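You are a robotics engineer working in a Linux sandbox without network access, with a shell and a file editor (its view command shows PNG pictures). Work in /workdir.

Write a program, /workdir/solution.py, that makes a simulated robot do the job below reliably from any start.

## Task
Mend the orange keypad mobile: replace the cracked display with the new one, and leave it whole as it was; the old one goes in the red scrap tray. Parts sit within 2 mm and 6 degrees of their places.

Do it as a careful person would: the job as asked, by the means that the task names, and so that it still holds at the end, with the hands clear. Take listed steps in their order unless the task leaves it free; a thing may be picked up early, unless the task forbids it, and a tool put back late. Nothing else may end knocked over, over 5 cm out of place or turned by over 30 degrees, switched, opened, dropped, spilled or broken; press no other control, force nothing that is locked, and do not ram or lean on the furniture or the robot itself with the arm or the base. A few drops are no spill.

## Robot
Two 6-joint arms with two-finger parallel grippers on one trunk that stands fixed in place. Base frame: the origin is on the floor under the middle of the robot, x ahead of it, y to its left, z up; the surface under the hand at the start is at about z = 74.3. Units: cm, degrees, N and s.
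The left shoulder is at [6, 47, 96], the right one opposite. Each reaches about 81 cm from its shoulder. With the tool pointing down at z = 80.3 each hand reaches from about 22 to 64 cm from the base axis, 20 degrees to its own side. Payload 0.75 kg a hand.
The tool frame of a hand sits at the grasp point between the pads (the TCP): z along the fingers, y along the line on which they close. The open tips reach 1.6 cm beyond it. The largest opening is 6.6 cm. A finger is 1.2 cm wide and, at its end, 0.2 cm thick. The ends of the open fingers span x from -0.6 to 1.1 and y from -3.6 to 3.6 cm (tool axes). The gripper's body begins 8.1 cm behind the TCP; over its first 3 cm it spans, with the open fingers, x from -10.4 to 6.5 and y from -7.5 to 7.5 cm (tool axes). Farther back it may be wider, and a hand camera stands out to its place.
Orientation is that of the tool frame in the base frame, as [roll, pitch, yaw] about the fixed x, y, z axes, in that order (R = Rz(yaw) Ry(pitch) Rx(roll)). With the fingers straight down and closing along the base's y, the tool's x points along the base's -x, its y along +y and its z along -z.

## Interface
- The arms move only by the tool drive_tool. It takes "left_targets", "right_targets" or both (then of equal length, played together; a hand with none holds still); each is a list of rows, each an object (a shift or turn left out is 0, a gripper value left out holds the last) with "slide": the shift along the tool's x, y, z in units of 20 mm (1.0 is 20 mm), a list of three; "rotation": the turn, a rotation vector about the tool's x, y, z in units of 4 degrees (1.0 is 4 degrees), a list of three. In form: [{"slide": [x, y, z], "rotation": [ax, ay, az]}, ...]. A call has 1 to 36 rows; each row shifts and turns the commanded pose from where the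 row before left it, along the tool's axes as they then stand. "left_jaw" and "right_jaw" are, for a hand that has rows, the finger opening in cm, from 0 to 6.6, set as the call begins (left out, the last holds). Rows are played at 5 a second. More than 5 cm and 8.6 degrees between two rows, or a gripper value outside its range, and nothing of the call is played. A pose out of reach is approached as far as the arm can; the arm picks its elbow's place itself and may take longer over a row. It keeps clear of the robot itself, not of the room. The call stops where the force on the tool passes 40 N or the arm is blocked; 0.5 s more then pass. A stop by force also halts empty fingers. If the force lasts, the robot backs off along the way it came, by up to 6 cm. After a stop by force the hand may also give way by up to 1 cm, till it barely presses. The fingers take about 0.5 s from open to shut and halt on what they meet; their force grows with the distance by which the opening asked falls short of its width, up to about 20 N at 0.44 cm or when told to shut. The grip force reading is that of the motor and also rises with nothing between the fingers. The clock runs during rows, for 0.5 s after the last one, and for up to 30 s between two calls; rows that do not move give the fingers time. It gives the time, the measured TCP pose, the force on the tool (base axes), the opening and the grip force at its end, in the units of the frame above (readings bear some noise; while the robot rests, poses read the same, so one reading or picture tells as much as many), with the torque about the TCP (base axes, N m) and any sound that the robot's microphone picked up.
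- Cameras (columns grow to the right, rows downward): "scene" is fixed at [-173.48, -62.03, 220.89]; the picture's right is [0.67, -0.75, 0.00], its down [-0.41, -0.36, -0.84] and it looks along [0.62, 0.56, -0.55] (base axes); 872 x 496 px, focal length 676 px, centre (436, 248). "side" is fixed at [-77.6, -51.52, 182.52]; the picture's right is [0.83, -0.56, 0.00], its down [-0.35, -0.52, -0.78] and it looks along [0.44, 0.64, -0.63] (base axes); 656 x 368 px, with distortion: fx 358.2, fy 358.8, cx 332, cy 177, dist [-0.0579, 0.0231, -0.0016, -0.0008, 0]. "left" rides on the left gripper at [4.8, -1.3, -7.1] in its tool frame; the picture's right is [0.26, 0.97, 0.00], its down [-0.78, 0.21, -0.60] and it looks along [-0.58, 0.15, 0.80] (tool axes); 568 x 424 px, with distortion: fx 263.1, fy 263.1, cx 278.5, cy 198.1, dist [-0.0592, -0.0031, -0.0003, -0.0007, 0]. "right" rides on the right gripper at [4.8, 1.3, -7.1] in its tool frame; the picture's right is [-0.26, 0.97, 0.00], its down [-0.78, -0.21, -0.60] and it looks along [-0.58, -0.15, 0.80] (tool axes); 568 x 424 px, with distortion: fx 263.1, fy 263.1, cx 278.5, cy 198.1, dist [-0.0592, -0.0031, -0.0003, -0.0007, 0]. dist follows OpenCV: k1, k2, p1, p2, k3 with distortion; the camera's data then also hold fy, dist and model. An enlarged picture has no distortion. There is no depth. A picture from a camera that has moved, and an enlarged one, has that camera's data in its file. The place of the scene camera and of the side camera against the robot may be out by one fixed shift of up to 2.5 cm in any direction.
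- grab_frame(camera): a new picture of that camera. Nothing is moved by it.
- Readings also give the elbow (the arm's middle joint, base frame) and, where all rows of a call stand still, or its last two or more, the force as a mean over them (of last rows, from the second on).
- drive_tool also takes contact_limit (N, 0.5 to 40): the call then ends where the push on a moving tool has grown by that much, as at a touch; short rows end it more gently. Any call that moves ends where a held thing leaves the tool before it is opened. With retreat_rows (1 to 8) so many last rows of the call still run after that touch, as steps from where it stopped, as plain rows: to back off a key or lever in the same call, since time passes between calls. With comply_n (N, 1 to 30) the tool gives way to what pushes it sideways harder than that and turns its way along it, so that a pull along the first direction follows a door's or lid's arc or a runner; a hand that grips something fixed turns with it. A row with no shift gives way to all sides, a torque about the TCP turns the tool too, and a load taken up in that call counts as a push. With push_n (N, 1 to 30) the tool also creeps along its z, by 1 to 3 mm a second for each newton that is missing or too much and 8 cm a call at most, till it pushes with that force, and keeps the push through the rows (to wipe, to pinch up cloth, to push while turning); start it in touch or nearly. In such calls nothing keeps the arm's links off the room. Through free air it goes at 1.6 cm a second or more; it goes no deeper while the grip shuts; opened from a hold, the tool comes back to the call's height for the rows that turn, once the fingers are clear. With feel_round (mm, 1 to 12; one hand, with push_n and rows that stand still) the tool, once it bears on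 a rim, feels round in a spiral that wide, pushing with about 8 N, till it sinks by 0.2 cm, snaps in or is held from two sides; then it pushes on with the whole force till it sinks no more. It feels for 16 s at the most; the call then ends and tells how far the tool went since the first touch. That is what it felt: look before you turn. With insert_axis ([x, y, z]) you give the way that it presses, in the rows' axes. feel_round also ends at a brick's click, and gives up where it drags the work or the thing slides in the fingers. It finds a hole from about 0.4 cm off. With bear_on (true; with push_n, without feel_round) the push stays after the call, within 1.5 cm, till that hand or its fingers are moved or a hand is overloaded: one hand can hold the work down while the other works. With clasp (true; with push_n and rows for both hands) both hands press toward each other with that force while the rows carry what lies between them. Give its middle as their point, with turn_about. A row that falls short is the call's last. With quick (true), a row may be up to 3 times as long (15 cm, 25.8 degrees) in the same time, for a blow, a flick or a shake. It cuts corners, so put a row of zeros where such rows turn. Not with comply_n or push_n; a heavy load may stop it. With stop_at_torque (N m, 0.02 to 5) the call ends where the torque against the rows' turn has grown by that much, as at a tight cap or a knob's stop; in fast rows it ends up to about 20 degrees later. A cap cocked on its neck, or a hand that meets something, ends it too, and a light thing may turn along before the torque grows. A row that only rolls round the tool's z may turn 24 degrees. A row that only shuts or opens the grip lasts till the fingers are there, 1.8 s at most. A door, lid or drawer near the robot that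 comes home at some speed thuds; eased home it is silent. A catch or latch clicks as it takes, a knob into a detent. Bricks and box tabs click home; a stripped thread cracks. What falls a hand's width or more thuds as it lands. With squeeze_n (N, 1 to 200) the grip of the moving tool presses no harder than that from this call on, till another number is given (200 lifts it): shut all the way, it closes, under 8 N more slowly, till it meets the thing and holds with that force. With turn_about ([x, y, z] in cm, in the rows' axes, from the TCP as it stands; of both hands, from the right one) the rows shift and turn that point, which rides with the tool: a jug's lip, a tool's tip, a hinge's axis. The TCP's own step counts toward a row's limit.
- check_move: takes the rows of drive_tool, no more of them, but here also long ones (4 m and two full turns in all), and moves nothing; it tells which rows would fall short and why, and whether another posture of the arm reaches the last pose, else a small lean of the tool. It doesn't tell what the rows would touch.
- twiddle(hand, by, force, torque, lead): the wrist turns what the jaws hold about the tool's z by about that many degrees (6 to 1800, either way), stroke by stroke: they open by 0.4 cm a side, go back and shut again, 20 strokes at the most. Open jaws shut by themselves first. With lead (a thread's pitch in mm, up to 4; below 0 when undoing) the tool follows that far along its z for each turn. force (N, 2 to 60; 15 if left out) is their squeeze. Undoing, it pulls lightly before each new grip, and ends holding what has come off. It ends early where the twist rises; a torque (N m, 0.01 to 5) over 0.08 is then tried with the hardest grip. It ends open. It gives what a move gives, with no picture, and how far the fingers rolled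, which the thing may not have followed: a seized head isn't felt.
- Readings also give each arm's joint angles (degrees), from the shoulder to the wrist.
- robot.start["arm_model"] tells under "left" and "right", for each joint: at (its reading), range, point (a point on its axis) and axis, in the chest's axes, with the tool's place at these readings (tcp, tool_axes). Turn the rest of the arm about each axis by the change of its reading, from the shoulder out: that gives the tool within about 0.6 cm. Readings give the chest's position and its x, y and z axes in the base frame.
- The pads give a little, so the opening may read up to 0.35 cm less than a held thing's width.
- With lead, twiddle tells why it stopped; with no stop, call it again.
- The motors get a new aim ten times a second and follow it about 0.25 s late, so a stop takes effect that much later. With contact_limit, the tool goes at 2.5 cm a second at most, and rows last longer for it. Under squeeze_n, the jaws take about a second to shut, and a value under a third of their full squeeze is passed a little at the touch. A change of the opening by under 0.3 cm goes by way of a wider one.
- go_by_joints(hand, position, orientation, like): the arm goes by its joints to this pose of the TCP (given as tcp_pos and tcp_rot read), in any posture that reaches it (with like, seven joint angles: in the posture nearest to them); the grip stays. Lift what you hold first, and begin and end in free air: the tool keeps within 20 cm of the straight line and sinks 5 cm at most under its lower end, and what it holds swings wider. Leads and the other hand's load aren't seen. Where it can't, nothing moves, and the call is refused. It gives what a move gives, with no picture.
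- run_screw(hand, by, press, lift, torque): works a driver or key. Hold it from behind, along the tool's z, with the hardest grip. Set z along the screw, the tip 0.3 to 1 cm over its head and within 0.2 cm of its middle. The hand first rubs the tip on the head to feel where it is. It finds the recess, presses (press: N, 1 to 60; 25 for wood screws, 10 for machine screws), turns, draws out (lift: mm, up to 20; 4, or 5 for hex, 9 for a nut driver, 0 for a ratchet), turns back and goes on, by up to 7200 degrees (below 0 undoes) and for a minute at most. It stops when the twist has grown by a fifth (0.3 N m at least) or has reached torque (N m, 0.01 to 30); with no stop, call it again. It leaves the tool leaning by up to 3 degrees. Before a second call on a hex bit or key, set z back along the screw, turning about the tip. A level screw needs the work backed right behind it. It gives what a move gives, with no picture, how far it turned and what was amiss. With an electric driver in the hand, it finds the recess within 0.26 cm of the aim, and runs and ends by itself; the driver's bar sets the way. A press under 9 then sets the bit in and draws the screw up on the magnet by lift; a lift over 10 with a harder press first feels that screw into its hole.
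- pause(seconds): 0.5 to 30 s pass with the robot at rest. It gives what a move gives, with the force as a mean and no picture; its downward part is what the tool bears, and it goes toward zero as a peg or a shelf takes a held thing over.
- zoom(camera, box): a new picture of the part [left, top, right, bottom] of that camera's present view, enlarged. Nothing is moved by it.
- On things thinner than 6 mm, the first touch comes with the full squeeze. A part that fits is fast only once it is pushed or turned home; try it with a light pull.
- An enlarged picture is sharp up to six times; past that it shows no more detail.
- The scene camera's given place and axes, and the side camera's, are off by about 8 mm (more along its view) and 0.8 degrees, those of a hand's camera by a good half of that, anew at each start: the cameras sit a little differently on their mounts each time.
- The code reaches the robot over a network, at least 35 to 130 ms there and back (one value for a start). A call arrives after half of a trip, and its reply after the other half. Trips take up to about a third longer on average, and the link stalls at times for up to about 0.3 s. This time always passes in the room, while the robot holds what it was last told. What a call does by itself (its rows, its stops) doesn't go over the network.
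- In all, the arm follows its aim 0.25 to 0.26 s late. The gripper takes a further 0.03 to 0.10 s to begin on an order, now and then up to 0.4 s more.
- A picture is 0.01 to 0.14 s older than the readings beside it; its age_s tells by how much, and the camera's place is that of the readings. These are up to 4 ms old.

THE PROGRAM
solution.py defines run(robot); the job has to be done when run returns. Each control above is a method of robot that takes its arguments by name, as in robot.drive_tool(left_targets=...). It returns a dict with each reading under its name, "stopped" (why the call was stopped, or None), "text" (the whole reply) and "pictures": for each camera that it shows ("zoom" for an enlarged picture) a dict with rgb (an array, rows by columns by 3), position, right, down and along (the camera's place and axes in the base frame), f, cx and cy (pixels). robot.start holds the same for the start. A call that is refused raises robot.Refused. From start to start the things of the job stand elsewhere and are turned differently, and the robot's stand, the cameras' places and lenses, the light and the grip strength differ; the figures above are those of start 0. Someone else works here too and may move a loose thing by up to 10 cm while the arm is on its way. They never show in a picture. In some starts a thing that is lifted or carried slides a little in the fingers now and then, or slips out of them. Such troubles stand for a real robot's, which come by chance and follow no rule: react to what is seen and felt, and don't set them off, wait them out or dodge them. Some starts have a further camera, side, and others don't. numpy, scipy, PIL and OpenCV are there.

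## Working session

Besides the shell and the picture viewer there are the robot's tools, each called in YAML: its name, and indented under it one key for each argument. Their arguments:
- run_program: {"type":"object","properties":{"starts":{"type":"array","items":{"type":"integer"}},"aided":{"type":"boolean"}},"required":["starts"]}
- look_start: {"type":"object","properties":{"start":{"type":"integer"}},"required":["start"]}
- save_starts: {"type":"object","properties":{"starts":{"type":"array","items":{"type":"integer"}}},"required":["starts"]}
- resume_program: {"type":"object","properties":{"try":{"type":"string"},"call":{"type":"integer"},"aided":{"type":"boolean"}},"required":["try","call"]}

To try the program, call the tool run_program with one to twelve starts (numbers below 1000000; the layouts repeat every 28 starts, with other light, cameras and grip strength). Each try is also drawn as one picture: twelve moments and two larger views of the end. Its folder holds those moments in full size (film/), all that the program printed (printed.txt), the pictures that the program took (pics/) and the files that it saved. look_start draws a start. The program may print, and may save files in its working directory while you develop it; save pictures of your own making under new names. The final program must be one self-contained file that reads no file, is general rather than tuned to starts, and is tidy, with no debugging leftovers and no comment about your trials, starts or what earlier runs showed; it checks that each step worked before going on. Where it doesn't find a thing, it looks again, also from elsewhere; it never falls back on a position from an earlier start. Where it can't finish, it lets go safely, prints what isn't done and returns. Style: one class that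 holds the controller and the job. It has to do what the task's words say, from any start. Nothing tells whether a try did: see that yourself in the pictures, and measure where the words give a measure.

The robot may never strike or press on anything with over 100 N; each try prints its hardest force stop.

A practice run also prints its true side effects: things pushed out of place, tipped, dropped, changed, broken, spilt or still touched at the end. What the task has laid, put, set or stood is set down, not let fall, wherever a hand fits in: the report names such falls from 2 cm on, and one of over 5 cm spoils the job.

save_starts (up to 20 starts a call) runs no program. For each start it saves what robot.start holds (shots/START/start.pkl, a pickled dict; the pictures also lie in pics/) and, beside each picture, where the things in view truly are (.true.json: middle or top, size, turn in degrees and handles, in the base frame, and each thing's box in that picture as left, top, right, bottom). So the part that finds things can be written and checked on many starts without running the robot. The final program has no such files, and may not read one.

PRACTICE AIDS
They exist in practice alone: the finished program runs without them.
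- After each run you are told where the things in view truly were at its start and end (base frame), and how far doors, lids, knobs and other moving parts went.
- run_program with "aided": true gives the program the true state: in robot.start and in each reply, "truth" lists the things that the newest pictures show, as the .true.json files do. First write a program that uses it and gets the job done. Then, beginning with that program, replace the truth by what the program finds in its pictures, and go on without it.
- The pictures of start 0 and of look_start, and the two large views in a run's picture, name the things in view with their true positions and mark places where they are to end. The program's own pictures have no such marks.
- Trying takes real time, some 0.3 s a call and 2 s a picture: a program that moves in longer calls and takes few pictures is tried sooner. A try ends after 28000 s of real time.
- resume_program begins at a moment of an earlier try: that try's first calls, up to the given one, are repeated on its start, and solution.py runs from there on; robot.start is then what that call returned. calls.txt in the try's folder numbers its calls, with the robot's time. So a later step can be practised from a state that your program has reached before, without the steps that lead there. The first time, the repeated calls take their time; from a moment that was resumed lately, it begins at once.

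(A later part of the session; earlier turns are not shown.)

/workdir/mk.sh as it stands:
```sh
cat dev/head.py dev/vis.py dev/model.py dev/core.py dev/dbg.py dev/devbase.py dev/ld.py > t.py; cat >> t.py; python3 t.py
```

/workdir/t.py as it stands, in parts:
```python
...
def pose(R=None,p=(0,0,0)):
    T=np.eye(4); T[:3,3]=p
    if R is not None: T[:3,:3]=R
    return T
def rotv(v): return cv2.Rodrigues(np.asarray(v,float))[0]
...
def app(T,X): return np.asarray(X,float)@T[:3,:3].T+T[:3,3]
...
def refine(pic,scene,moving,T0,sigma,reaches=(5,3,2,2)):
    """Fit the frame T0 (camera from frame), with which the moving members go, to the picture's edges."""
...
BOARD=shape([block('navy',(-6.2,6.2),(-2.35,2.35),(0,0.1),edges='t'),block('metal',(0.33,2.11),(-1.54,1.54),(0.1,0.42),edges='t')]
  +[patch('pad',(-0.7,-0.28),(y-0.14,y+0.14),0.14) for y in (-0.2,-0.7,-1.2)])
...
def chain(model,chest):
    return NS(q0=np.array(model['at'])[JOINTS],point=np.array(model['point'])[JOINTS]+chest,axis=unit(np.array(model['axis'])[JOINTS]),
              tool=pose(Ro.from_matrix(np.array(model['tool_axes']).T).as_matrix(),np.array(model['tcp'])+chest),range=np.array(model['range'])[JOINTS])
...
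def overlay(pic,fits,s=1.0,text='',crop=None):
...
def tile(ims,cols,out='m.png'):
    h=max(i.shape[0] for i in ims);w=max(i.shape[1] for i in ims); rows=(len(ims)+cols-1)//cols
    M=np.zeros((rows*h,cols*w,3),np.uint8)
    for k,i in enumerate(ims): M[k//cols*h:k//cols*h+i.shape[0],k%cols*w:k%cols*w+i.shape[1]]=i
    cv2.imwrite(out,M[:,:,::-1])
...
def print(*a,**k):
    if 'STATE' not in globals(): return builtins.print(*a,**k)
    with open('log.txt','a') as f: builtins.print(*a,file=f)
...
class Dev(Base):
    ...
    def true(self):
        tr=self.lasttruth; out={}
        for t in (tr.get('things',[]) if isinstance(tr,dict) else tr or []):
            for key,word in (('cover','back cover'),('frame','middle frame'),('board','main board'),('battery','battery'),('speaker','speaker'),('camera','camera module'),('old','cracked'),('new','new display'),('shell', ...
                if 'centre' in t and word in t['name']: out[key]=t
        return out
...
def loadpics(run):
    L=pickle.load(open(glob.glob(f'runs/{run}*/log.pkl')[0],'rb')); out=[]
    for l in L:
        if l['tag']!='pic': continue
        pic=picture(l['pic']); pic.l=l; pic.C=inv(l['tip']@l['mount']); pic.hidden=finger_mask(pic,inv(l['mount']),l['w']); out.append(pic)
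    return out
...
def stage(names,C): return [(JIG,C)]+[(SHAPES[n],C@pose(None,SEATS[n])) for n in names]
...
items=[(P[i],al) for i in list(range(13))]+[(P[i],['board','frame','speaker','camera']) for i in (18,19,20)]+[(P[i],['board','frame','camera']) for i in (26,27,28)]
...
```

```bash
cd /workdir && grep -v "^fix\|^   see" runs/022*/log.txt | cut -c1-200 | sed 's/  */ /g'
```

```text
shut t=39.9 tip [-2.86 0.07 1.66] w 3.92 20.3 F [ 3.5 -3.3 1.4] e [ 0. -1.3 -0.5 -0.2 0.1 0.2]
 grasp off nominal [ 0.02 -0.03 0.04 -0.26 0.71 0.28]
shut t=60.2 tip [3.53 0.11 1.95] w 2.89 19.5 F [-1.7 1.9 1.8] e [-0. -1.4 0.1 0.1 -0.7 -0.2]
 grasp off nominal [-0.06 -0.04 -0.1 -0.27 -1.91 -0.1 ]
shut t=80.3 tip [5.28 0.05 1.79] w 1.07 19.8 F [-1.7 1.6 0.6] e [-0. -1.2 -0.5 -0.2 -0.2 0.3]
 grasp off nominal [-0.09 -0.03 -0.15 -0.25 0.95 -0.36]
shut t=100.0 tip [0.07 0.06 0.97] w 5.37 19.7 F [ 0.9 -0.4 0.6] e [-0. -1.2 -0.6 -0.1 -0. 0.2]
 ! 101.8 None ['heard: pop']
 grasp off nominal [-0.07 -0.02 -0.02 0.06 0.01 0.43]
 grasp off nominal [-0.07 -0.02 -0.02 0.06 -0.01 0.45]
CHECK hover [ 0. 0.03 1.07 -0. -0.08 -0.25] F [-0.9 -1. -3.9] w 5.37
 T frame 0.0,0.0 z1.4..2.8 y0 t0
== straight (0, 0) above [-0.1 0.03 0.67 -0.1 0.23 -0.07]
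 cmd 0.50 [ 0.13 0.11 0.66 0.18 -0.47 0.22] [ 0.9 -0.3 0.5]
 cmd 0.15 [ 0.03 0.13 0.41 0.29 -0.17 -0.06] [-3.4 4.5 4.7]
 ! 109.2 None ['heard: snap']
 cmd -0.20 [-0.01 0.04 0.02 -0. 0.03 0.07] [-3.4 4.9 10. ]
 grasp off nominal [-0.07 -0.01 -0.02 -0.05 -0.16 0.3 ]
CHECK [-0.01 0.01 0.02 -0.1 -0.12 -0.05] F [-3.4 4.9 10. ] w 5.37
 T frame 0.0,0.0 z0.3..1.8 y0 t0
 ! 112.2 None ['heard: pop']
== straight (0.15, 0) above [ 0.29 0.1 0.97 0.27 -0.44 0.02]
 cmd 0.50 [ 0.2 0.19 0.71 0.37 -0.24 0.15] [-1. 1. 6.7]
 cmd 0.15 [ 0.3 0.29 0.73 0.65 -0.64 0.33] [-3.7 3.4 9.3]
 cmd -0.20 [ 0.38 0.35 0.71 0.55 -0.74 0.31] [-2. 3.9 9.9]
 grasp off nominal [-0.08 -0.01 0. 0.15 0.36 0.31]
CHECK [ 0.36 0.37 0.73 0.77 -0.23 0.32] F [-2. 3.9 9.9] w 5.37
 T frame 0.4,0.4 z1.0..2.5 y0 t1
== straight (0, 0.15) above [-0.09 0.19 0.73 0.01 0.38 0.11]
 cmd 0.50 [ 0.04 0.01 0.47 -0.09 -0.01 0.31] [-0.7 2.1 1.7]
 cmd 0.15 [ 0.05 0.14 0.17 0.01 -0.01 0.14] [-2.9 3.5 2.5]
 cmd -0.20 [ 0.04 0.12 0.1 0.11 -0.01 0.16] [-4.1 4.6 6.5]
 grasp off nominal [-0.08 -0.02 -0. -0.03 0.44 0.18]
CHECK [ 0.03 0.11 0.1 -0.03 0.05 0.05] F [-4.1 4.6 6.5] w 5.37
 T frame 0.1,0.1 z0.4..1.9 y0 t0
== straight (-0.2, -0.15) above [-0.26 -0.25 0.76 -0.22 0.25 -0. ]
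 cmd 0.50 [-0.18 -0.07 0.55 -0.11 -0.24 -0.06] [-4.2 3.6 5. ]
 cmd 0.15 [-0.05 -0.06 0.23 0.37 -0.24 -0.03] [ 0.5 -1.4 3.8]
 cmd -0.20 [-0.03 -0.04 0.1 0.47 -0.44 -0.09] [ 1.9 -1.5 4.8]
 grasp off nominal [-0.09 -0.01 0.01 -0.13 0.69 0.14]
CHECK [-0.04 -0.02 0.12 0.39 -0.18 -0.13] F [ 1.9 -1.5 4.8] w 5.37
 T frame 0.0,0.0 z0.4..1.9 y0 t0
frame circle [0. 0.07] above [-0.12 0.05 0.78 -0.19 0.11 -0.12] end [ 0.15 0.47 0.7 0.68 -0.79 0.03] [-6.7 6.3 8.6]
frame circle [-0.06 0.07] above [-0.19 0.02 0.7 -0.11 0.4 0.11] end [ 0.2 0.34 0.7 0.57 -0.69 0.1 ] [-5.8 6.5 8.9]
 ! 169.6 None ['heard: snap']
frame circle [-0.03 -0.01] above [-0.01 0.05 0.74 -0.01 -0.19 0.24] end [-0.02 0.01 0.03 0.39 -0.48 0.18] [-3.3 2.8 0.6]
 ! 172.4 None ['heard: pop']
 ! 178.2 None ['heard: snap']
frame circle [ 0.05 -0.01] above [ 0.15 0.04 0.91 -0.02 0. 0.03] end [0. 0.01 0. 0.09 0.11 0.08] [-3.2 4.1 6.9]
 grasp off nominal [-0.09 -0.02 0.02 -0.26 0.51 -0.02]
CHECK [-0.01 -0. 0.02 -0.02 -0.06 -0.08] F [-3.2 4.1 6.9] w 5.37
 T frame 0.0,0.0 z0.3..1.8 y0 t0
 ! 181.2 None ['heard: pop']
shut t=198.1 tip [1.21 0.05 1.29] w 2.98 20.3 F [-1. 0.9 -0.2] e [ 0.1 -1.3 -0.5 0. 0.2 0.1]
 grasp off nominal [-0.01 -0.01 -0.04 0.12 -0. 0.39]
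 grasp off nominal [-0.01 -0.01 -0.05 0.14 0.05 0.4 ]
CHECK hover [ 0.05 0.01 1.09 -0.1 0.45 -0.4 ] F [ 0.6 -0.8 -3.5] w 2.98
 T board 0.0,0.0 z1.9..2.4 y0 t0 | frame -4.8,-9.1 z-2.0..-0.6 y-1 t0
== straight (0, 0) above [-0.06 -0.03 0.53 -0. -0.04 0.05]
 cmd 0.25 [ 0.05 0.07 0.35 -0. -0.04 0.05] [-5.3 5.2 1.1]
 cmd 0.15 [-0. 0.03 0.19 0.1 -0.04 -0.02] [ 3.4 -3.6 -0.1]
 cmd -0.20 [ 0.08 0.09 0.04 0.19 -0.34 0.22] [-1.7 2. 7.9]
 grasp off nominal [-0.01 -0.01 -0.02 0.08 0.57 0.2 ]
CHECK [0.07 0.05 0.07 0.11 0.24 0.03] F [-1.7 2. 7.9] w 2.98
 T board 0.1,0.0 z0.9..1.4 y0 t0 | frame -4.8,-9.1 z-2.0..-0.6 y-1 t0
== straight (0.15, 0) above [ 0.24 0.07 0.81 -0. 0.03 0.08]
 cmd 0.25 [ 0.28 0.15 0.41 0.29 -0.16 0.07] [ 1.3 -1.4 3.2]
 cmd 0.15 [ 0.17 0.08 0.28 0.2 -0.06 0.15] [ 4.8 -4.1 5.1]
 cmd -0.20 [ 0.29 0.17 0.25 0.49 -0.36 0.04] [-2.4 2.9 5.5]
 grasp off nominal [-0.01 0. -0.05 0.13 -0.34 0.31]
CHECK [ 0.28 0.18 0.23 0.54 -1.23 0.13] F [-2.4 2.9 5.5] w 3.01
 T board 0.3,0.2 z0.9..1.7 y0 t2 | frame -4.8,-9.1 z-2.0..-0.6 y-1 t0
== straight (0, 0.15) above [ 0.09 0.27 1.02 0.15 0.04 -0.13]
 cmd 0.25 [ 0.08 0.32 0.43 0.44 -0.15 0.06] [ 1.2 -1.2 2.1]
 cmd 0.15 [ 0.09 0.3 0.4 0.25 -0.34 0.02] [-0.9 0.6 3.7]
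 cmd -0.20 [ 0.19 0.42 0.35 0.45 -0.55 0.07] [-0.3 0.9 5.9]
 grasp off nominal [-0. 0.02 0.07 0.47 0.82 -0.55]
CHECK [ 0.22 0.46 0.46 0.8 0.61 -0.81] F [-0.3 0.9 5.9] w 2.97
 T board 0.2,0.4 z1.2..1.7 y0 t1 | frame -4.8,-9.1 z-2.0..-0.6 y-1 t0
== straight (-0.2, -0.15) above [-0.17 -0.08 0.63 0.12 0.03 -0.05]
 cmd 0.25 [-0.19 -0.06 0.3 0.43 -0.16 -0.15] [ 0.9 -2.7 2.9]
 cmd 0.15 [-0.23 -0.14 0.39 0.04 0.04 -0.27] [-4.1 3.4 1.6]
 cmd -0.20 [-0.1 0.03 0.31 0.42 -0.26 -0.06] [-2.9 3.2 6.1]
 grasp off nominal [-0.02 -0. 0.04 0.17 2.95 -0.15]
CHECK [-0.14 -0.01 0.26 0.11 1.9 0.33] F [-2.9 3.2 6.1] w 3.01
 T board -0.2,0.0 z0.9..1.7 y0 t2 | frame -4.8,-9.1 z-2.0..-0.6 y-1 t0
board circle [ 0.01 -0.08] above [ 0.02 0.08 0.68 0.35 0.03 -0.27] end [ 0.06 0.03 0.07 0.07 -0.06 -0.14] [-5.8 6.3 2.5]
board circle [0.04 0.01] above [ 0.01 0.15 0.7 0.35 0.03 -0.07] end [ 0.24 0.26 0.27 0.07 -0.27 -0.36] [-4.6 3.7 2. ]
board circle [-0.03 0.05] above [-0.14 -0.1 0.59 -0.42 0.33 -0.01] end [ 0.12 0.07 0.22 -0.13 -0.07 0.19] [-3. 3.5 3.6]
board circle [-0.03 -0.01] above [-0.01 0.05 0.61 0.25 -0.07 0.21] end [ 0.06 0.03 0.07 -0.04 0.03 0.12] [-2.9 1.5 2. ]
 grasp off nominal [-0.01 0.03 0.16 0.46 4.69 -0.7 ]
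CHECK [ 0.07 0.08 0.19 0.29 1.79 -0.43] F [-2.9 1.5 2. ] w 3.01
 T board 0.1,0.0 z0.9..1.4 y0 t0 | frame -4.8,-9.1 z-2.0..-0.6 y-1 t0
shut t=301.0 tip [ 3.28 -0.04 0.56] w 4.09 20.0 F [ 1.9 -2.1 0.3] e [ 0. -1.3 -0.5 -0.1 -0.1 0.2]
 grasp off nominal [-0.12 -0.01 -0.02 -0.06 0.59 0.33]
 grasp off nominal [-0.12 -0.01 -0.02 -0.08 0.55 0.31]
CHECK hover [-0.07 -0.03 1.07 -0.22 1.04 -0.25] F [-0.3 -0.5 -3.6] w 4.09
 T frame -4.8,-9.1 z-2.0..-0.6 y-1 t0 | old 3.1,0.0 z1.3..1.9 y0 t1
== straight (0, 0) above [ 0.11 0.12 0.91 0.25 0.06 -0.15]
 cmd 0.45 [ 0.12 -0.02 0.7 0.17 -0.33 -0.37] [ 1.1 -1. 0.2]
 cmd 0.15 [-0.03 0.05 0.1 0.17 0.17 -0.07] [-1.8 1.9 1.4]
 cmd -0.20 [ 0.05 0.07 0.08 0.26 -0.23 0.08] [ 0.8 1.3 10.4]
 grasp off nominal [-0.12 -0.01 -0.02 0.06 0.67 0.26]
CHECK [ 0.06 0.06 0.07 0.37 -0.11 0.02] F [ 0.8 1.3 10.4] w 4.09
 T frame -4.8,-9.1 z-2.0..-0.6 y-1 t0 | old 3.3,0.1 z0.3..0.9 y0 t1
== straight (0.15, 0) above [ 0.06 -0.09 0.84 -0.3 0.27 -0.15]
 cmd 0.45 [ 0.03 0.03 0.35 -0.29 0.18 -0.04] [-1.3 0.6 1.2]
 cmd 0.15 [ 0.04 0.02 0.27 -0.1 -0.02 0.04] [-1.8 2.7 1.2]
 cmd -0.20 [ 0.07 0.1 0.05 -0.1 -0.01 0.04] [-7. 8.1 6.8]
 grasp off nominal [-0.12 -0.01 -0.02 0.09 0.63 0.25]
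CHECK [ 0.07 0.07 0.06 -0.1 -0.05 0.03] F [-7. 8.1 6.8] w 4.09
 T frame -4.8,-9.1 z-2.0..-0.6 y-1 t0 | old 3.3,0.1 z0.3..0.9 y0 t0
== straight (0, 0.15) above [-0.11 0.15 0.86 -0.1 0.24 -0.19]
 cmd 0.45 [ 0.02 0.06 0.62 -0.39 0.05 -0.19] [-2.2 1.8 3.1]
 cmd 0.15 [ 0.06 0.07 0.58 -0.2 0.04 -0.12] [-4.2 4.5 8.3]
 cmd -0.20 [ 0.05 0.03 0.07 -0.38 0.05 -0.18] [-6.5 7.2 7.2]
 grasp off nominal [-0.13 -0.01 -0.01 0.42 1.03 0.44]
CHECK [ 0.04 0.05 0.08 -0.03 0.47 0.01] F [-6.5 7.2 7.2] w 4.09
 T frame -4.8,-9.1 z-2.0..-0.6 y-1 t0 | old 3.2,0.1 z0.3..0.9 y0 t1
== straight (-0.2, -0.15) above [-0.14 -0.11 0.84 -0.03 0.07 0.11]
 cmd 0.45 [-0.1 -0.06 0.65 0.16 -0.13 0.19] [ 0.4 -1.8 2.6]
 cmd 0.15 [-0.06 -0.05 0.23 0.26 -0.22 0.04] [ 1.3 -2.3 1.9]
 cmd -0.20 [-0.03 -0.04 0.07 0.17 -0.41 0.11] [ 0.9 -0.1 10.4]
 grasp off nominal [-0.14 -0. -0. 0.59 1.37 0.36]
CHECK [-0.03 -0.03 0.07 0.35 -0.09 0.06] F [ 0.9 -0.1 10.4] w 4.09
 T frame -4.8,-9.1 z-2.0..-0.6 y-1 t0 | old 3.2,0.0 z0.3..0.9 y0 t1
old circle [-0.06 -0.02] above [-0.04 0.03 0.65 -0.12 0. -0.04] end [ 0.15 0.27 0.6 0.73 -0.5 -0.6 ] [-4.4 5.5 7.5]
old circle [-0.05 -0.04] above [-0.17 -0.13 0.64 -0.41 0.3 -0.04] end [ 0.04 0.02 0.08 0.08 -0.28 -0.25] [-6.5 4.9 3.4]
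old circle [ 0.04 -0.04] above [ 0.12 0.22 1.1 0.34 -0.21 -0.07] end [ 0.04 0.08 0.09 -0.03 -0.29 0.12] [-7.7 7.7 4.5]
old circle [-0. 0.08] above [-0.04 0.22 0.77 0.26 -0.1 -0.3 ] end [ 0.13 0.45 0.6 0.55 -0.4 -0.59] [-6.9 8. 6.4]
 grasp off nominal [-0.14 -0. 0. 0.68 1.54 0.25]
CHECK [ 0.12 0.44 0.61 0.62 -0.23 -0.7 ] F [-6.9 8. 6.4] w 4.09
 T frame -4.8,-9.1 z-2.0..-0.6 y-1 t0 | old 3.3,0.4 z0.8..1.5 y-1 t1
```

```bash
cd /workdir && grep "see board\|see frame\|see old\|see speaker\|see camera" runs/022*/log.txt | cut -c1-130 | sed 's/  */ /g'; ls runs/022_start0/v*.jpg | wc -l; sh mk.sh <<'E'
P=loadpics('022_start0'); ims=[]
idx=[i for i,p in enumerate(P) if abs(p.l['w']-3.0)<.04 and p.l['time']>190]; print(idx)
for i in idx[1:]:
    pic=P[i]; C=pic.C; T=pic.l['parts']['board']; sc=stage(['old'],C)+[(BOARD,C@T)]
    f=refine(pic,sc,[2],C@T,[.15,.05,.1,1,3,1],(6,4,2)); ims.append(overlay(pic,[f],1.3,crop=(120,0,450,421)))
tile(ims,3)
E
```

```text
 see speaker share 0.65 n 71 at [ 3.38 0.01 1.06 0.04 -0.02 0.05] jump [ 0. 0.01 0.06 0.04 -0.02 0.05]
 see speaker share 0.77 n 64 at [ 3.56 0.25 2.49 -0.23 -2.08 -0.4 ] jump [ 0.1 0.06 0.07 -0.36 -2.03 -0.44]
 see camera share 0.63 n 43 at [ 5.2 -0.02 0.88 0.04 0.02 0.08] jump [-0. -0.02 -0.12 0.04 0.02 0.08]
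 see camera share 0.41 n 12 at [ 5.36 0.14 2.35 0.22 0.42 -0.25] jump [-0.01 0.03 0.04 -0.09 0.61 -0.3 ]
 see frame share 0.85 n 215 at [-0. 0. 0.34 -0.03 0.06 0.02] jump [-0. 0. 0.01 -0.03 0.06 0.02]
 see frame share 0.89 n 235 at [ 0. 0.03 1.39 -0.03 -0.02 -0.28] jump [ 0. 0.04 0.01 0.1 -0.27 0.06]
 see frame share 0.90 n 235 at [ 0. 0.03 1.4 -0. -0.08 -0.25] jump [ 0. -0. 0. 0. -0.03 0.01]
 see frame share 0.90 n 192 at [-0.01 0.01 0.35 -0.1 -0.12 -0.05] jump [-0. 0. -0. -0.12 -0.14 -0.14]
 see frame share 0.92 n 201 at [ 0.36 0.37 1.06 0.77 -0.23 0.32] jump [-0.01 -0. 0.02 0.21 0.51 0. ]
 see frame share 0.84 n 188 at [ 0.03 0.11 0.43 -0.03 0.05 0.05] jump [ 0. -0.01 -0.01 -0.18 0.08 -0.12]
 see frame share 0.93 n 199 at [-0.04 -0.02 0.45 0.39 -0.18 -0.13] jump [-0.01 0.01 0.02 -0.1 0.25 -0.05]
 see frame share 0.88 n 190 at [-0.01 -0. 0.35 -0.02 -0.06 -0.08] jump [-0. -0. 0.01 -0.13 -0.17 -0.16]
 see board share 0.76 n 161 at [ 0.03 -0.04 1. -0.08 0.1 -0.16] jump [ 0.03 -0.04 0.1 -0.08 0.1 -0.16]
 see board share 0.81 n 124 at [ 0.06 0.03 2. -0.11 0.36 -0.43] jump [-0.03 0.09 -0.02 0.08 -0.13 0.1 ]
 see board share 0.82 n 124 at [ 0.05 0.01 1.99 -0.1 0.45 -0.4 ] jump [-0. -0. -0.01 0.02 0.05 0.01]
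 see board share 0.72 n 109 at [0.07 0.05 0.97 0.11 0.24 0.03] jump [ 0. 0. 0.03 -0.06 0.53 -0.2 ]
 see board share 0.78 n 119 at [ 0.28 0.18 1.13 0.54 -1.23 0.13] jump [ 0. 0.01 -0.03 0.05 -0.91 0.11]
 see board share 0.77 n 115 at [ 0.22 0.46 1.36 0.8 0.61 -0.81] jump [ 0.01 0.02 0.12 0.34 1.16 -0.86]
 see board share 0.67 n 102 at [-0.14 -0.01 1.16 0.11 1.9 0.33] jump [-0.02 -0.03 -0.03 -0.31 2.12 0.39]
 see board share 0.65 n 100 at [ 0.07 0.08 1.09 0.29 1.79 -0.43] jump [ 0. 0.04 0.12 0.31 1.74 -0.54]
 see old share 0.95 n 196 at [ 3.21 0. 0.34 -0.14 -0.05 -0.01] jump [ 0.01 0. 0.04 -0.14 -0.05 -0.01]
 see old share 0.97 n 150 at [ 3.13 -0.05 1.33 -0.21 1.07 -0.2 ] jump [-0.04 -0.05 -0. 0.14 0.54 -0.08]
 see old share 0.98 n 151 at [ 3.13 -0.03 1.37 -0.22 1.04 -0.25] jump [ 0. -0. -0. -0.02 -0.03 -0.01]
 see old share 0.78 n 137 at [ 3.26 0.06 0.37 0.37 -0.11 0.02] jump [-0. -0. 0. 0.14 0.12 -0.06]
 see old share 0.91 n 137 at [ 3.27 0.07 0.36 -0.1 -0.05 0.03] jump [ 0. 0. 0. 0.04 -0.03 -0.01]
 see old share 0.86 n 152 at [ 3.24 0.05 0.38 -0.03 0.47 0.01] jump [-0.01 0. 0.01 0.33 0.4 0.19]
 see old share 0.95 n 167 at [ 3.17 -0.03 0.37 0.35 -0.09 0.06] jump [-0. 0. 0. 0.17 0.34 -0.08]
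 see old share 0.99 n 174 at [ 3.32 0.44 0.91 0.62 -0.23 -0.7 ] jump [-0. 0. 0.01 0.09 0.17 -0.11]
55
[16, 17, 18, 19, 20, 21, 22]
```

View /workdir/m.png

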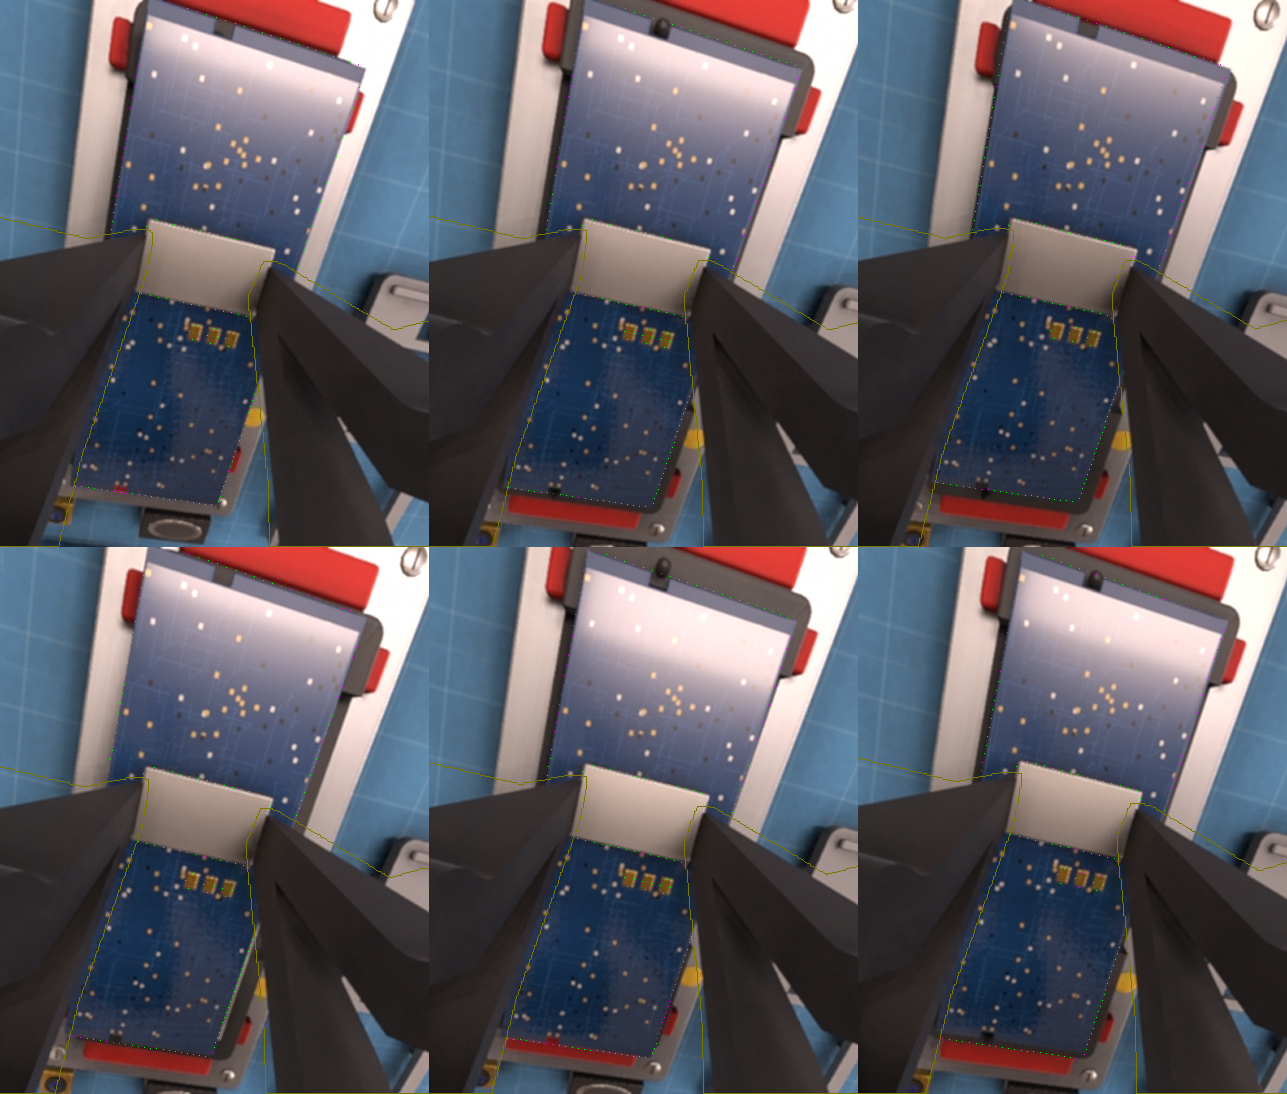

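```bash
cd /workdir && cat top.py | head -40; ls shots/0 shots/0/pics; python3 - <<'E'
import json,glob,pickle
for s in range(28):
    T={}
    for f in glob.glob(f'shots/{s}/pics/*.true.json'):
        d=json.load(open(f)); d=d.get('things',d) if isinstance(d,dict) else d
        for t in d:
            if 'centre' in t: T[t['name']]=t
    o=[t for n,t in T.items() if 'back cover' in n][0]['centre']
    def f(t): return '%.0f,%.0f'%(o[1]-t['centre'][1],t['centre'][0]-o[0])+(' y%.0f'%((t['yaw']+270)%360-180) if t.get('yaw') is not None else '')+(' t%s'%t['tilt'] if t.get('tilt') else '')
    print(s,o[:2],'|',' | '.join(n.split()[-1]+' '+f(t) for n,t in sorted(T.items()) if not any(k in n for k in('cover','frame','shell','cracked','board','battery','speaker','module')) and abs(t['centre'][0]-o[0])<33 and abs(t['centre'][1]-o[1])<42))
E
```

```text
import pickle,numpy as np,cv2,sys
def proj(p,X):
    d=X-p['position']
    x,y,z=d@p['right'],d@p['down'],d@p['along']
    x=x/z;y=y/z
    k=p.get('dist',[0]*5); r2=x*x+y*y; s=1+k[0]*r2+k[1]*r2*r2
    u,v=p['cx']+p['f']*x*s,p['cy']+p['f']*y*s
    bad=(z<=0)|(r2>2.2); u[bad]=-9
    return u,v
def top(p,z=74.4,s=6):
    xs=np.arange(70,20,-1/s); ys=np.arange(42,-42,-1/s)
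    X=np.stack([*np.meshgrid(xs,ys,indexing='ij'),np.full((len(xs),len(ys)),z)],-1)
    u,v=proj(p,X)
    return cv2.remap(p['rgb'],u.astype('f4'),v.astype('f4'),cv2.INTER_LINEAR)
rows=[]
for s in map(int,sys.argv[1:]):
    d=pickle.load(open(f'shots/{s}/start.pkl','rb'))
    rows.append(np.hstack([top(d['pictures'][c]) for c in ('left','right','scene')]))
    cv2.putText(rows[-1],str(s),(5,20),0,.7,(255,255,0),2)
cv2.imwrite('m.png',np.vstack(rows)[:,:,::-1])
shots/0:
pics
start.pkl

shots/0/pics:
000_left.json
000_left.png
000_left.true.json
000_right.json
000_right.png
000_right.true.json
000_scene.json
000_scene.png
000_scene.true.json
000_side.json
000_side.png
000_side.true.json
0 [45.0, 4.0] | display 16,6 y1 t13 | leaflet 9,26 y-1 | tray 20,-6 y179 | pump 38,-16 y0 | cloth 42,1
1 [45.0, 4.0] | display 13,8 y18 | leaflet 1,29 y9 | tray 20,-13 y-3 | pump 38,-16 y0 | cloth 42,1
2 [45.0, 4.0] | display 14,3 y-3 | tray 20,-13 y-3 | pump 38,-16 y0
3 [45.0, 14.0] | display 9,-8 y12 | leaflet 7,29 y3 | tray 20,-13 y-3 | pump 38,-16 y0 | cloth 42,1
4 [45.0, 4.0] | display 20,-1 y13 t17 | leaflet -3,28 y-6 | tray 20,-13 y-3 | pump 38,-16 y0 | cloth 42,1
5 [50.0, 9.0] | display 19,0 y2 | tray 20,-13 y-3 | pump 38,-16 y0 | cloth 42,1
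6 [45.0, 9.0] | display 14,6 y-23 | leaflet 6,27 y3 | tray 20,-13 y-3 | pump 38,-16 y0 | cloth 42,1
7 [45.0, 4.0] | display 16,6 y-4 t13 | tray 18,-7 y178 | pump 38,-16 y0
8 [45.0, 4.0] | display 18,-2 y-4 t13 | leaflet -6,26 y2 | tray 20,-13 y-3 | pump 38,-16 y0 | cloth 42,1
9 [45.0, 4.0] | display 23,4 y-12 t10 | leaflet -6,27 y-4 | tray 20,-13 y-3 | pump 38,-16 y0 | cloth 42,1
10 [45.0, 4.0] | display 13,10 y-1 | tray 20,-13 y-3 | pump 38,-16 y0 | cloth 42,1
11 [45.0, -1.0] | display 22,-4 y-7 | leaflet 6,26 y3 | tray 20,-13 y-3 | pump 38,-16 y0 | cloth 42,1
12 [45.0, 4.0] | display 16,6 y-13 t14 | leaflet 10,27 y2 | tray 20,-13 y-3 | pump 38,-16 y0 | cloth 42,1
13 [45.0, -1.0] | display 15,-1 y-19 t9 | leaflet 8,28 y-5 | tray 20,-13 y-3 | pump 38,-16 y0 | cloth 42,1
14 [45.0, 4.0] | display 22,-2 y-23 t12 | tray 20,-13 y-3 | pump 38,-16 y0 | cloth 42,1
15 [45.0, -1.0] | display 19,-4 y4 | leaflet -4,28 y-2 | tray 20,-13 y-3 | pump 38,-16 y0 | cloth 42,1
16 [50.0, -6.0] | display 14,6 y-1 | tray 20,-6 y0 | pump 38,-16 y0 | cloth 42,1
17 [45.0, 9.0] | display 14,6 y-33 t10 | leaflet 4,29 y-6 | tray 20,-13 y-3 | pump 38,-16 y0 | cloth 42,1
18 [45.0, 4.0] | display 16,4 y-5 t11 | leaflet 7,33 y-1 | tray 20,-13 y-3 | pump 38,-16 y0 | cloth 42,1
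19 [45.0, -1.0] | display 20,8 y-10 t12 | leaflet 9,29 y8 | tray 20,-13 y-3 | pump 38,-16 y0 | cloth 42,1
20 [45.0, -1.0] | display 14,4 y37 t6 | leaflet -0,29 y-7 | tray 20,-13 y-3 | pump 38,-16 y0 | cloth 42,1
21 [50.0, -6.0] | display 13,8 y33 | leaflet 3,27 y-1 | tray 21,-7 y-175 | pump 38,-16 y0 | cloth 42,1
22 [50.0, -6.0] | display 22,3 y0 t12 | tray 20,-13 y-3 | pump 38,-16 y0 | cloth 42,1
23 [45.0, 14.0] | display 14,4 y8 | tray 20,-13 y-3 | pump 38,-16 y0 | cloth 42,1
24 [45.0, -6.0] | display 16,6 y-10 t12 | leaflet 11,29 y-4 | tray 20,-13 y-3 | pump 38,-16 y0 | cloth 42,1
25 [45.0, 4.0] | display 16,-0 y12 t14 | leaflet -5,29 y6 | tray 20,-13 y-3 | pump 38,-16 y0 | cloth 42,1
26 [45.0, -6.0] | display 8,-8 y17 | leaflet -3,28 y-8 | tray 20,-13 y-3 | pump 38,-16 y0 | cloth 42,1
27 [45.0, 4.0] | display 22,-0 y8 t11 | tray 20,-13 y-3 | pump 38,-16 y0 | cloth 42,1
```

```bash
cd /workdir && python3 - <<'E'
import pickle,cv2,numpy as np
ims=[]
for s in (0,3,21):
    d=pickle.load(open(f'shots/{s}/start.pkl','rb')); ims.append(np.hstack([d['pictures'][c]['rgb'] for c in('left','right')]))
cv2.imwrite('m.png',np.vstack(ims)[:,:,::-1])
E
```

```text
(no output)
```

View /workdir/m.png

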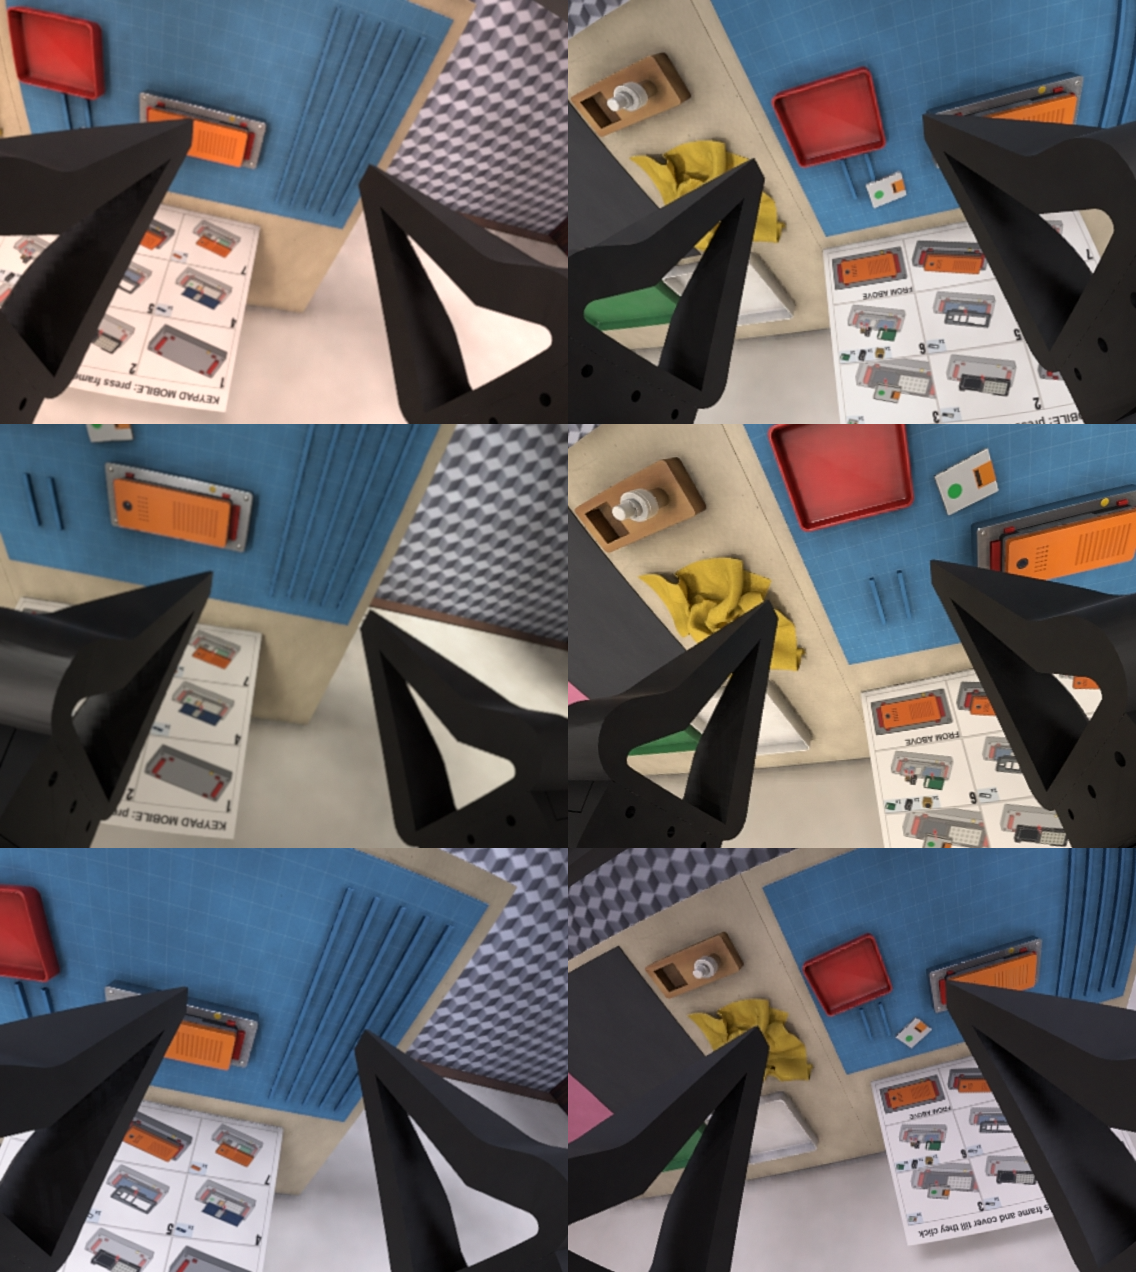

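```bash
cd /workdir && sh mk.sh <<'E'
for s in (0,5):
    st=pickle.load(open(f'shots/{s}/start.pkl','rb'))
    for side in ('left','right'):
        c=chain(st['arm_model'][side],np.array(st['chest position']))
        T=np.eye(4); out=[]
        for a,p,d in zip(c.axis,c.point,np.radians(-c.q0)):
            out.append((app(T,p).round(2).tolist(),(T[:3,:3]@a).round(3).tolist())); R=rotv(a*d); T=T@pose(R,p-R@p)
        if s==0: print(side,c.range.tolist()); [print('  ',o) for o in out]; print((T@c.tool).round(3))
        else: print(out[1],out[4])
    print(st['chest position'],st['chest axes'],list(st.keys()))
E
python3 - <<'E'
import json
d=json.load(open('/workdir/shots/0/pics/000_right.true.json')); d=d.get('things',d) if isinstance(d,dict) else d
for t in d:
    if 'tray' in t['name'] or 'new' in t['name'] or 'pump' in t['name']: print(t)
E
```

```text
left [[-175.0, 175.0], [-104.0, 70.0], [2.0, 178.0], [-175.0, 175.0], [-105.0, 126.0], [-175.0, 175.0]]
   ([6.01, 46.99, 91.19], [0.0, 0.0, -1.0])
   ([6.01, 46.99, 95.99], [-0.0, 1.0, 0.0])
   ([11.97, 46.99, 125.99], [-0.0, 1.0, 0.0])
   ([11.97, 46.99, 145.98], [-0.0, -0.0, -1.0])
   ([11.96, 46.99, 155.99], [-0.0, 1.0, -0.0])
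   ([11.97, 46.99, 166.47], [0.0, 0.0, -1.0])
[[  1.      0.001  -0.001  11.957]
 [ -0.001   1.      0.     46.993]
 [  0.001  -0.      1.    175.973]
 [  0.      0.      0.      1.   ]]
right [[-175.0, 175.0], [-104.0, 70.0], [2.0, 178.0], [-175.0, 175.0], [-105.0, 126.0], [-175.0, 175.0]]
   ([6.01, -47.01, 91.18], [0.0, 0.0, 1.0])
   ([6.01, -47.01, 95.99], [0.0, 1.0, 0.0])
   ([11.97, -47.0, 125.99], [0.0, 1.0, 0.0])
   ([11.96, -47.01, 145.99], [0.0, 0.0, 1.0])
   ([11.97, -47.0, 155.99], [-0.0, 1.0, -0.0])
   ([11.98, -47.01, 166.46], [0.0, 0.0, 1.0])
[[  1.     -0.001  -0.001  11.971]
 [  0.001   1.      0.    -47.006]
 [  0.001  -0.      1.    175.959]
 [  0.      0.      0.      1.   ]]
[0.01, -0.01, 95.99] [[1.0, -0.0002, 0.0], [0.0002, 1.0, 0.0], [0.0, 0.0, 1.0]] ['stopped', 'text', 'time', 'left_tcp_pos', 'left_tcp_rot', 'left_force', 'left_moment', 'left_grip_width', 'left_grip_force', 'left_joint angles', 'left_elbow', 'right_tcp_pos', 'right_tcp_rot', 'right_force', 'right_moment', 'right_grip_width', 'right_grip_force', 'right_joint angles', 'right_elbow', 'chest position', 'chest axes', 'pictures', 'arm_model']
([6.0, 47.01, 95.97], [0.0, 1.0, 0.0]) ([11.96, 47.01, 155.97], [0.0, 1.0, -0.0])
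([6.0, -46.99, 95.97], [0.0, 1.0, 0.0]) ([11.95, -46.99, 155.98], [-0.0, 1.0, 0.0])
[-0.0, 0.01, 95.97] [[1.0, -0.0002, 0.0], [0.0002, 1.0, 0.0], [0.0, 0.0, 1.0]] ['stopped', 'text', 'time', 'left_tcp_pos', 'left_tcp_rot', 'left_force', 'left_moment', 'left_grip_width', 'left_grip_force', 'left_joint angles', 'left_elbow', 'right_tcp_pos', 'right_tcp_rot', 'right_force', 'right_moment', 'right_grip_width', 'right_grip_force', 'right_joint angles', 'right_elbow', 'chest position', 'chest axes', 'pictures', 'arm_model']
{'name': 'new display', 'centre': [51.1, -11.9, 75.1], 'size': [5.2, 4.2, 0.5], 'yaw': -89.0, 'tilt': 13, 'foot_top_z': [74.3, 76.0], 'box': [298, 171, 338, 209]}
{'name': 'red scrap tray', 'top': [38.8, -16.1, 74.7], 'size': [10.4, 8.4], 'yaw': 89.0}
{'name': 'red scrap tray', 'centre': [38.8, -16.1, 75.5], 'size': [11.5, 9.5, 2.4], 'yaw': 89.0, 'tilt': 0, 'foot_top_z': [74.3, 76.7], 'box': [203, 66, 317, 168]}
{'name': 'white spray pump', 'centre': [28.5, -34.3, 78.7], 'size': [2.6, 2.6, 7.7], 'yaw': -90.0, 'tilt': 0, 'foot_top_z': [74.9, 82.6], 'box': [39, 81, 81, 113]}
```

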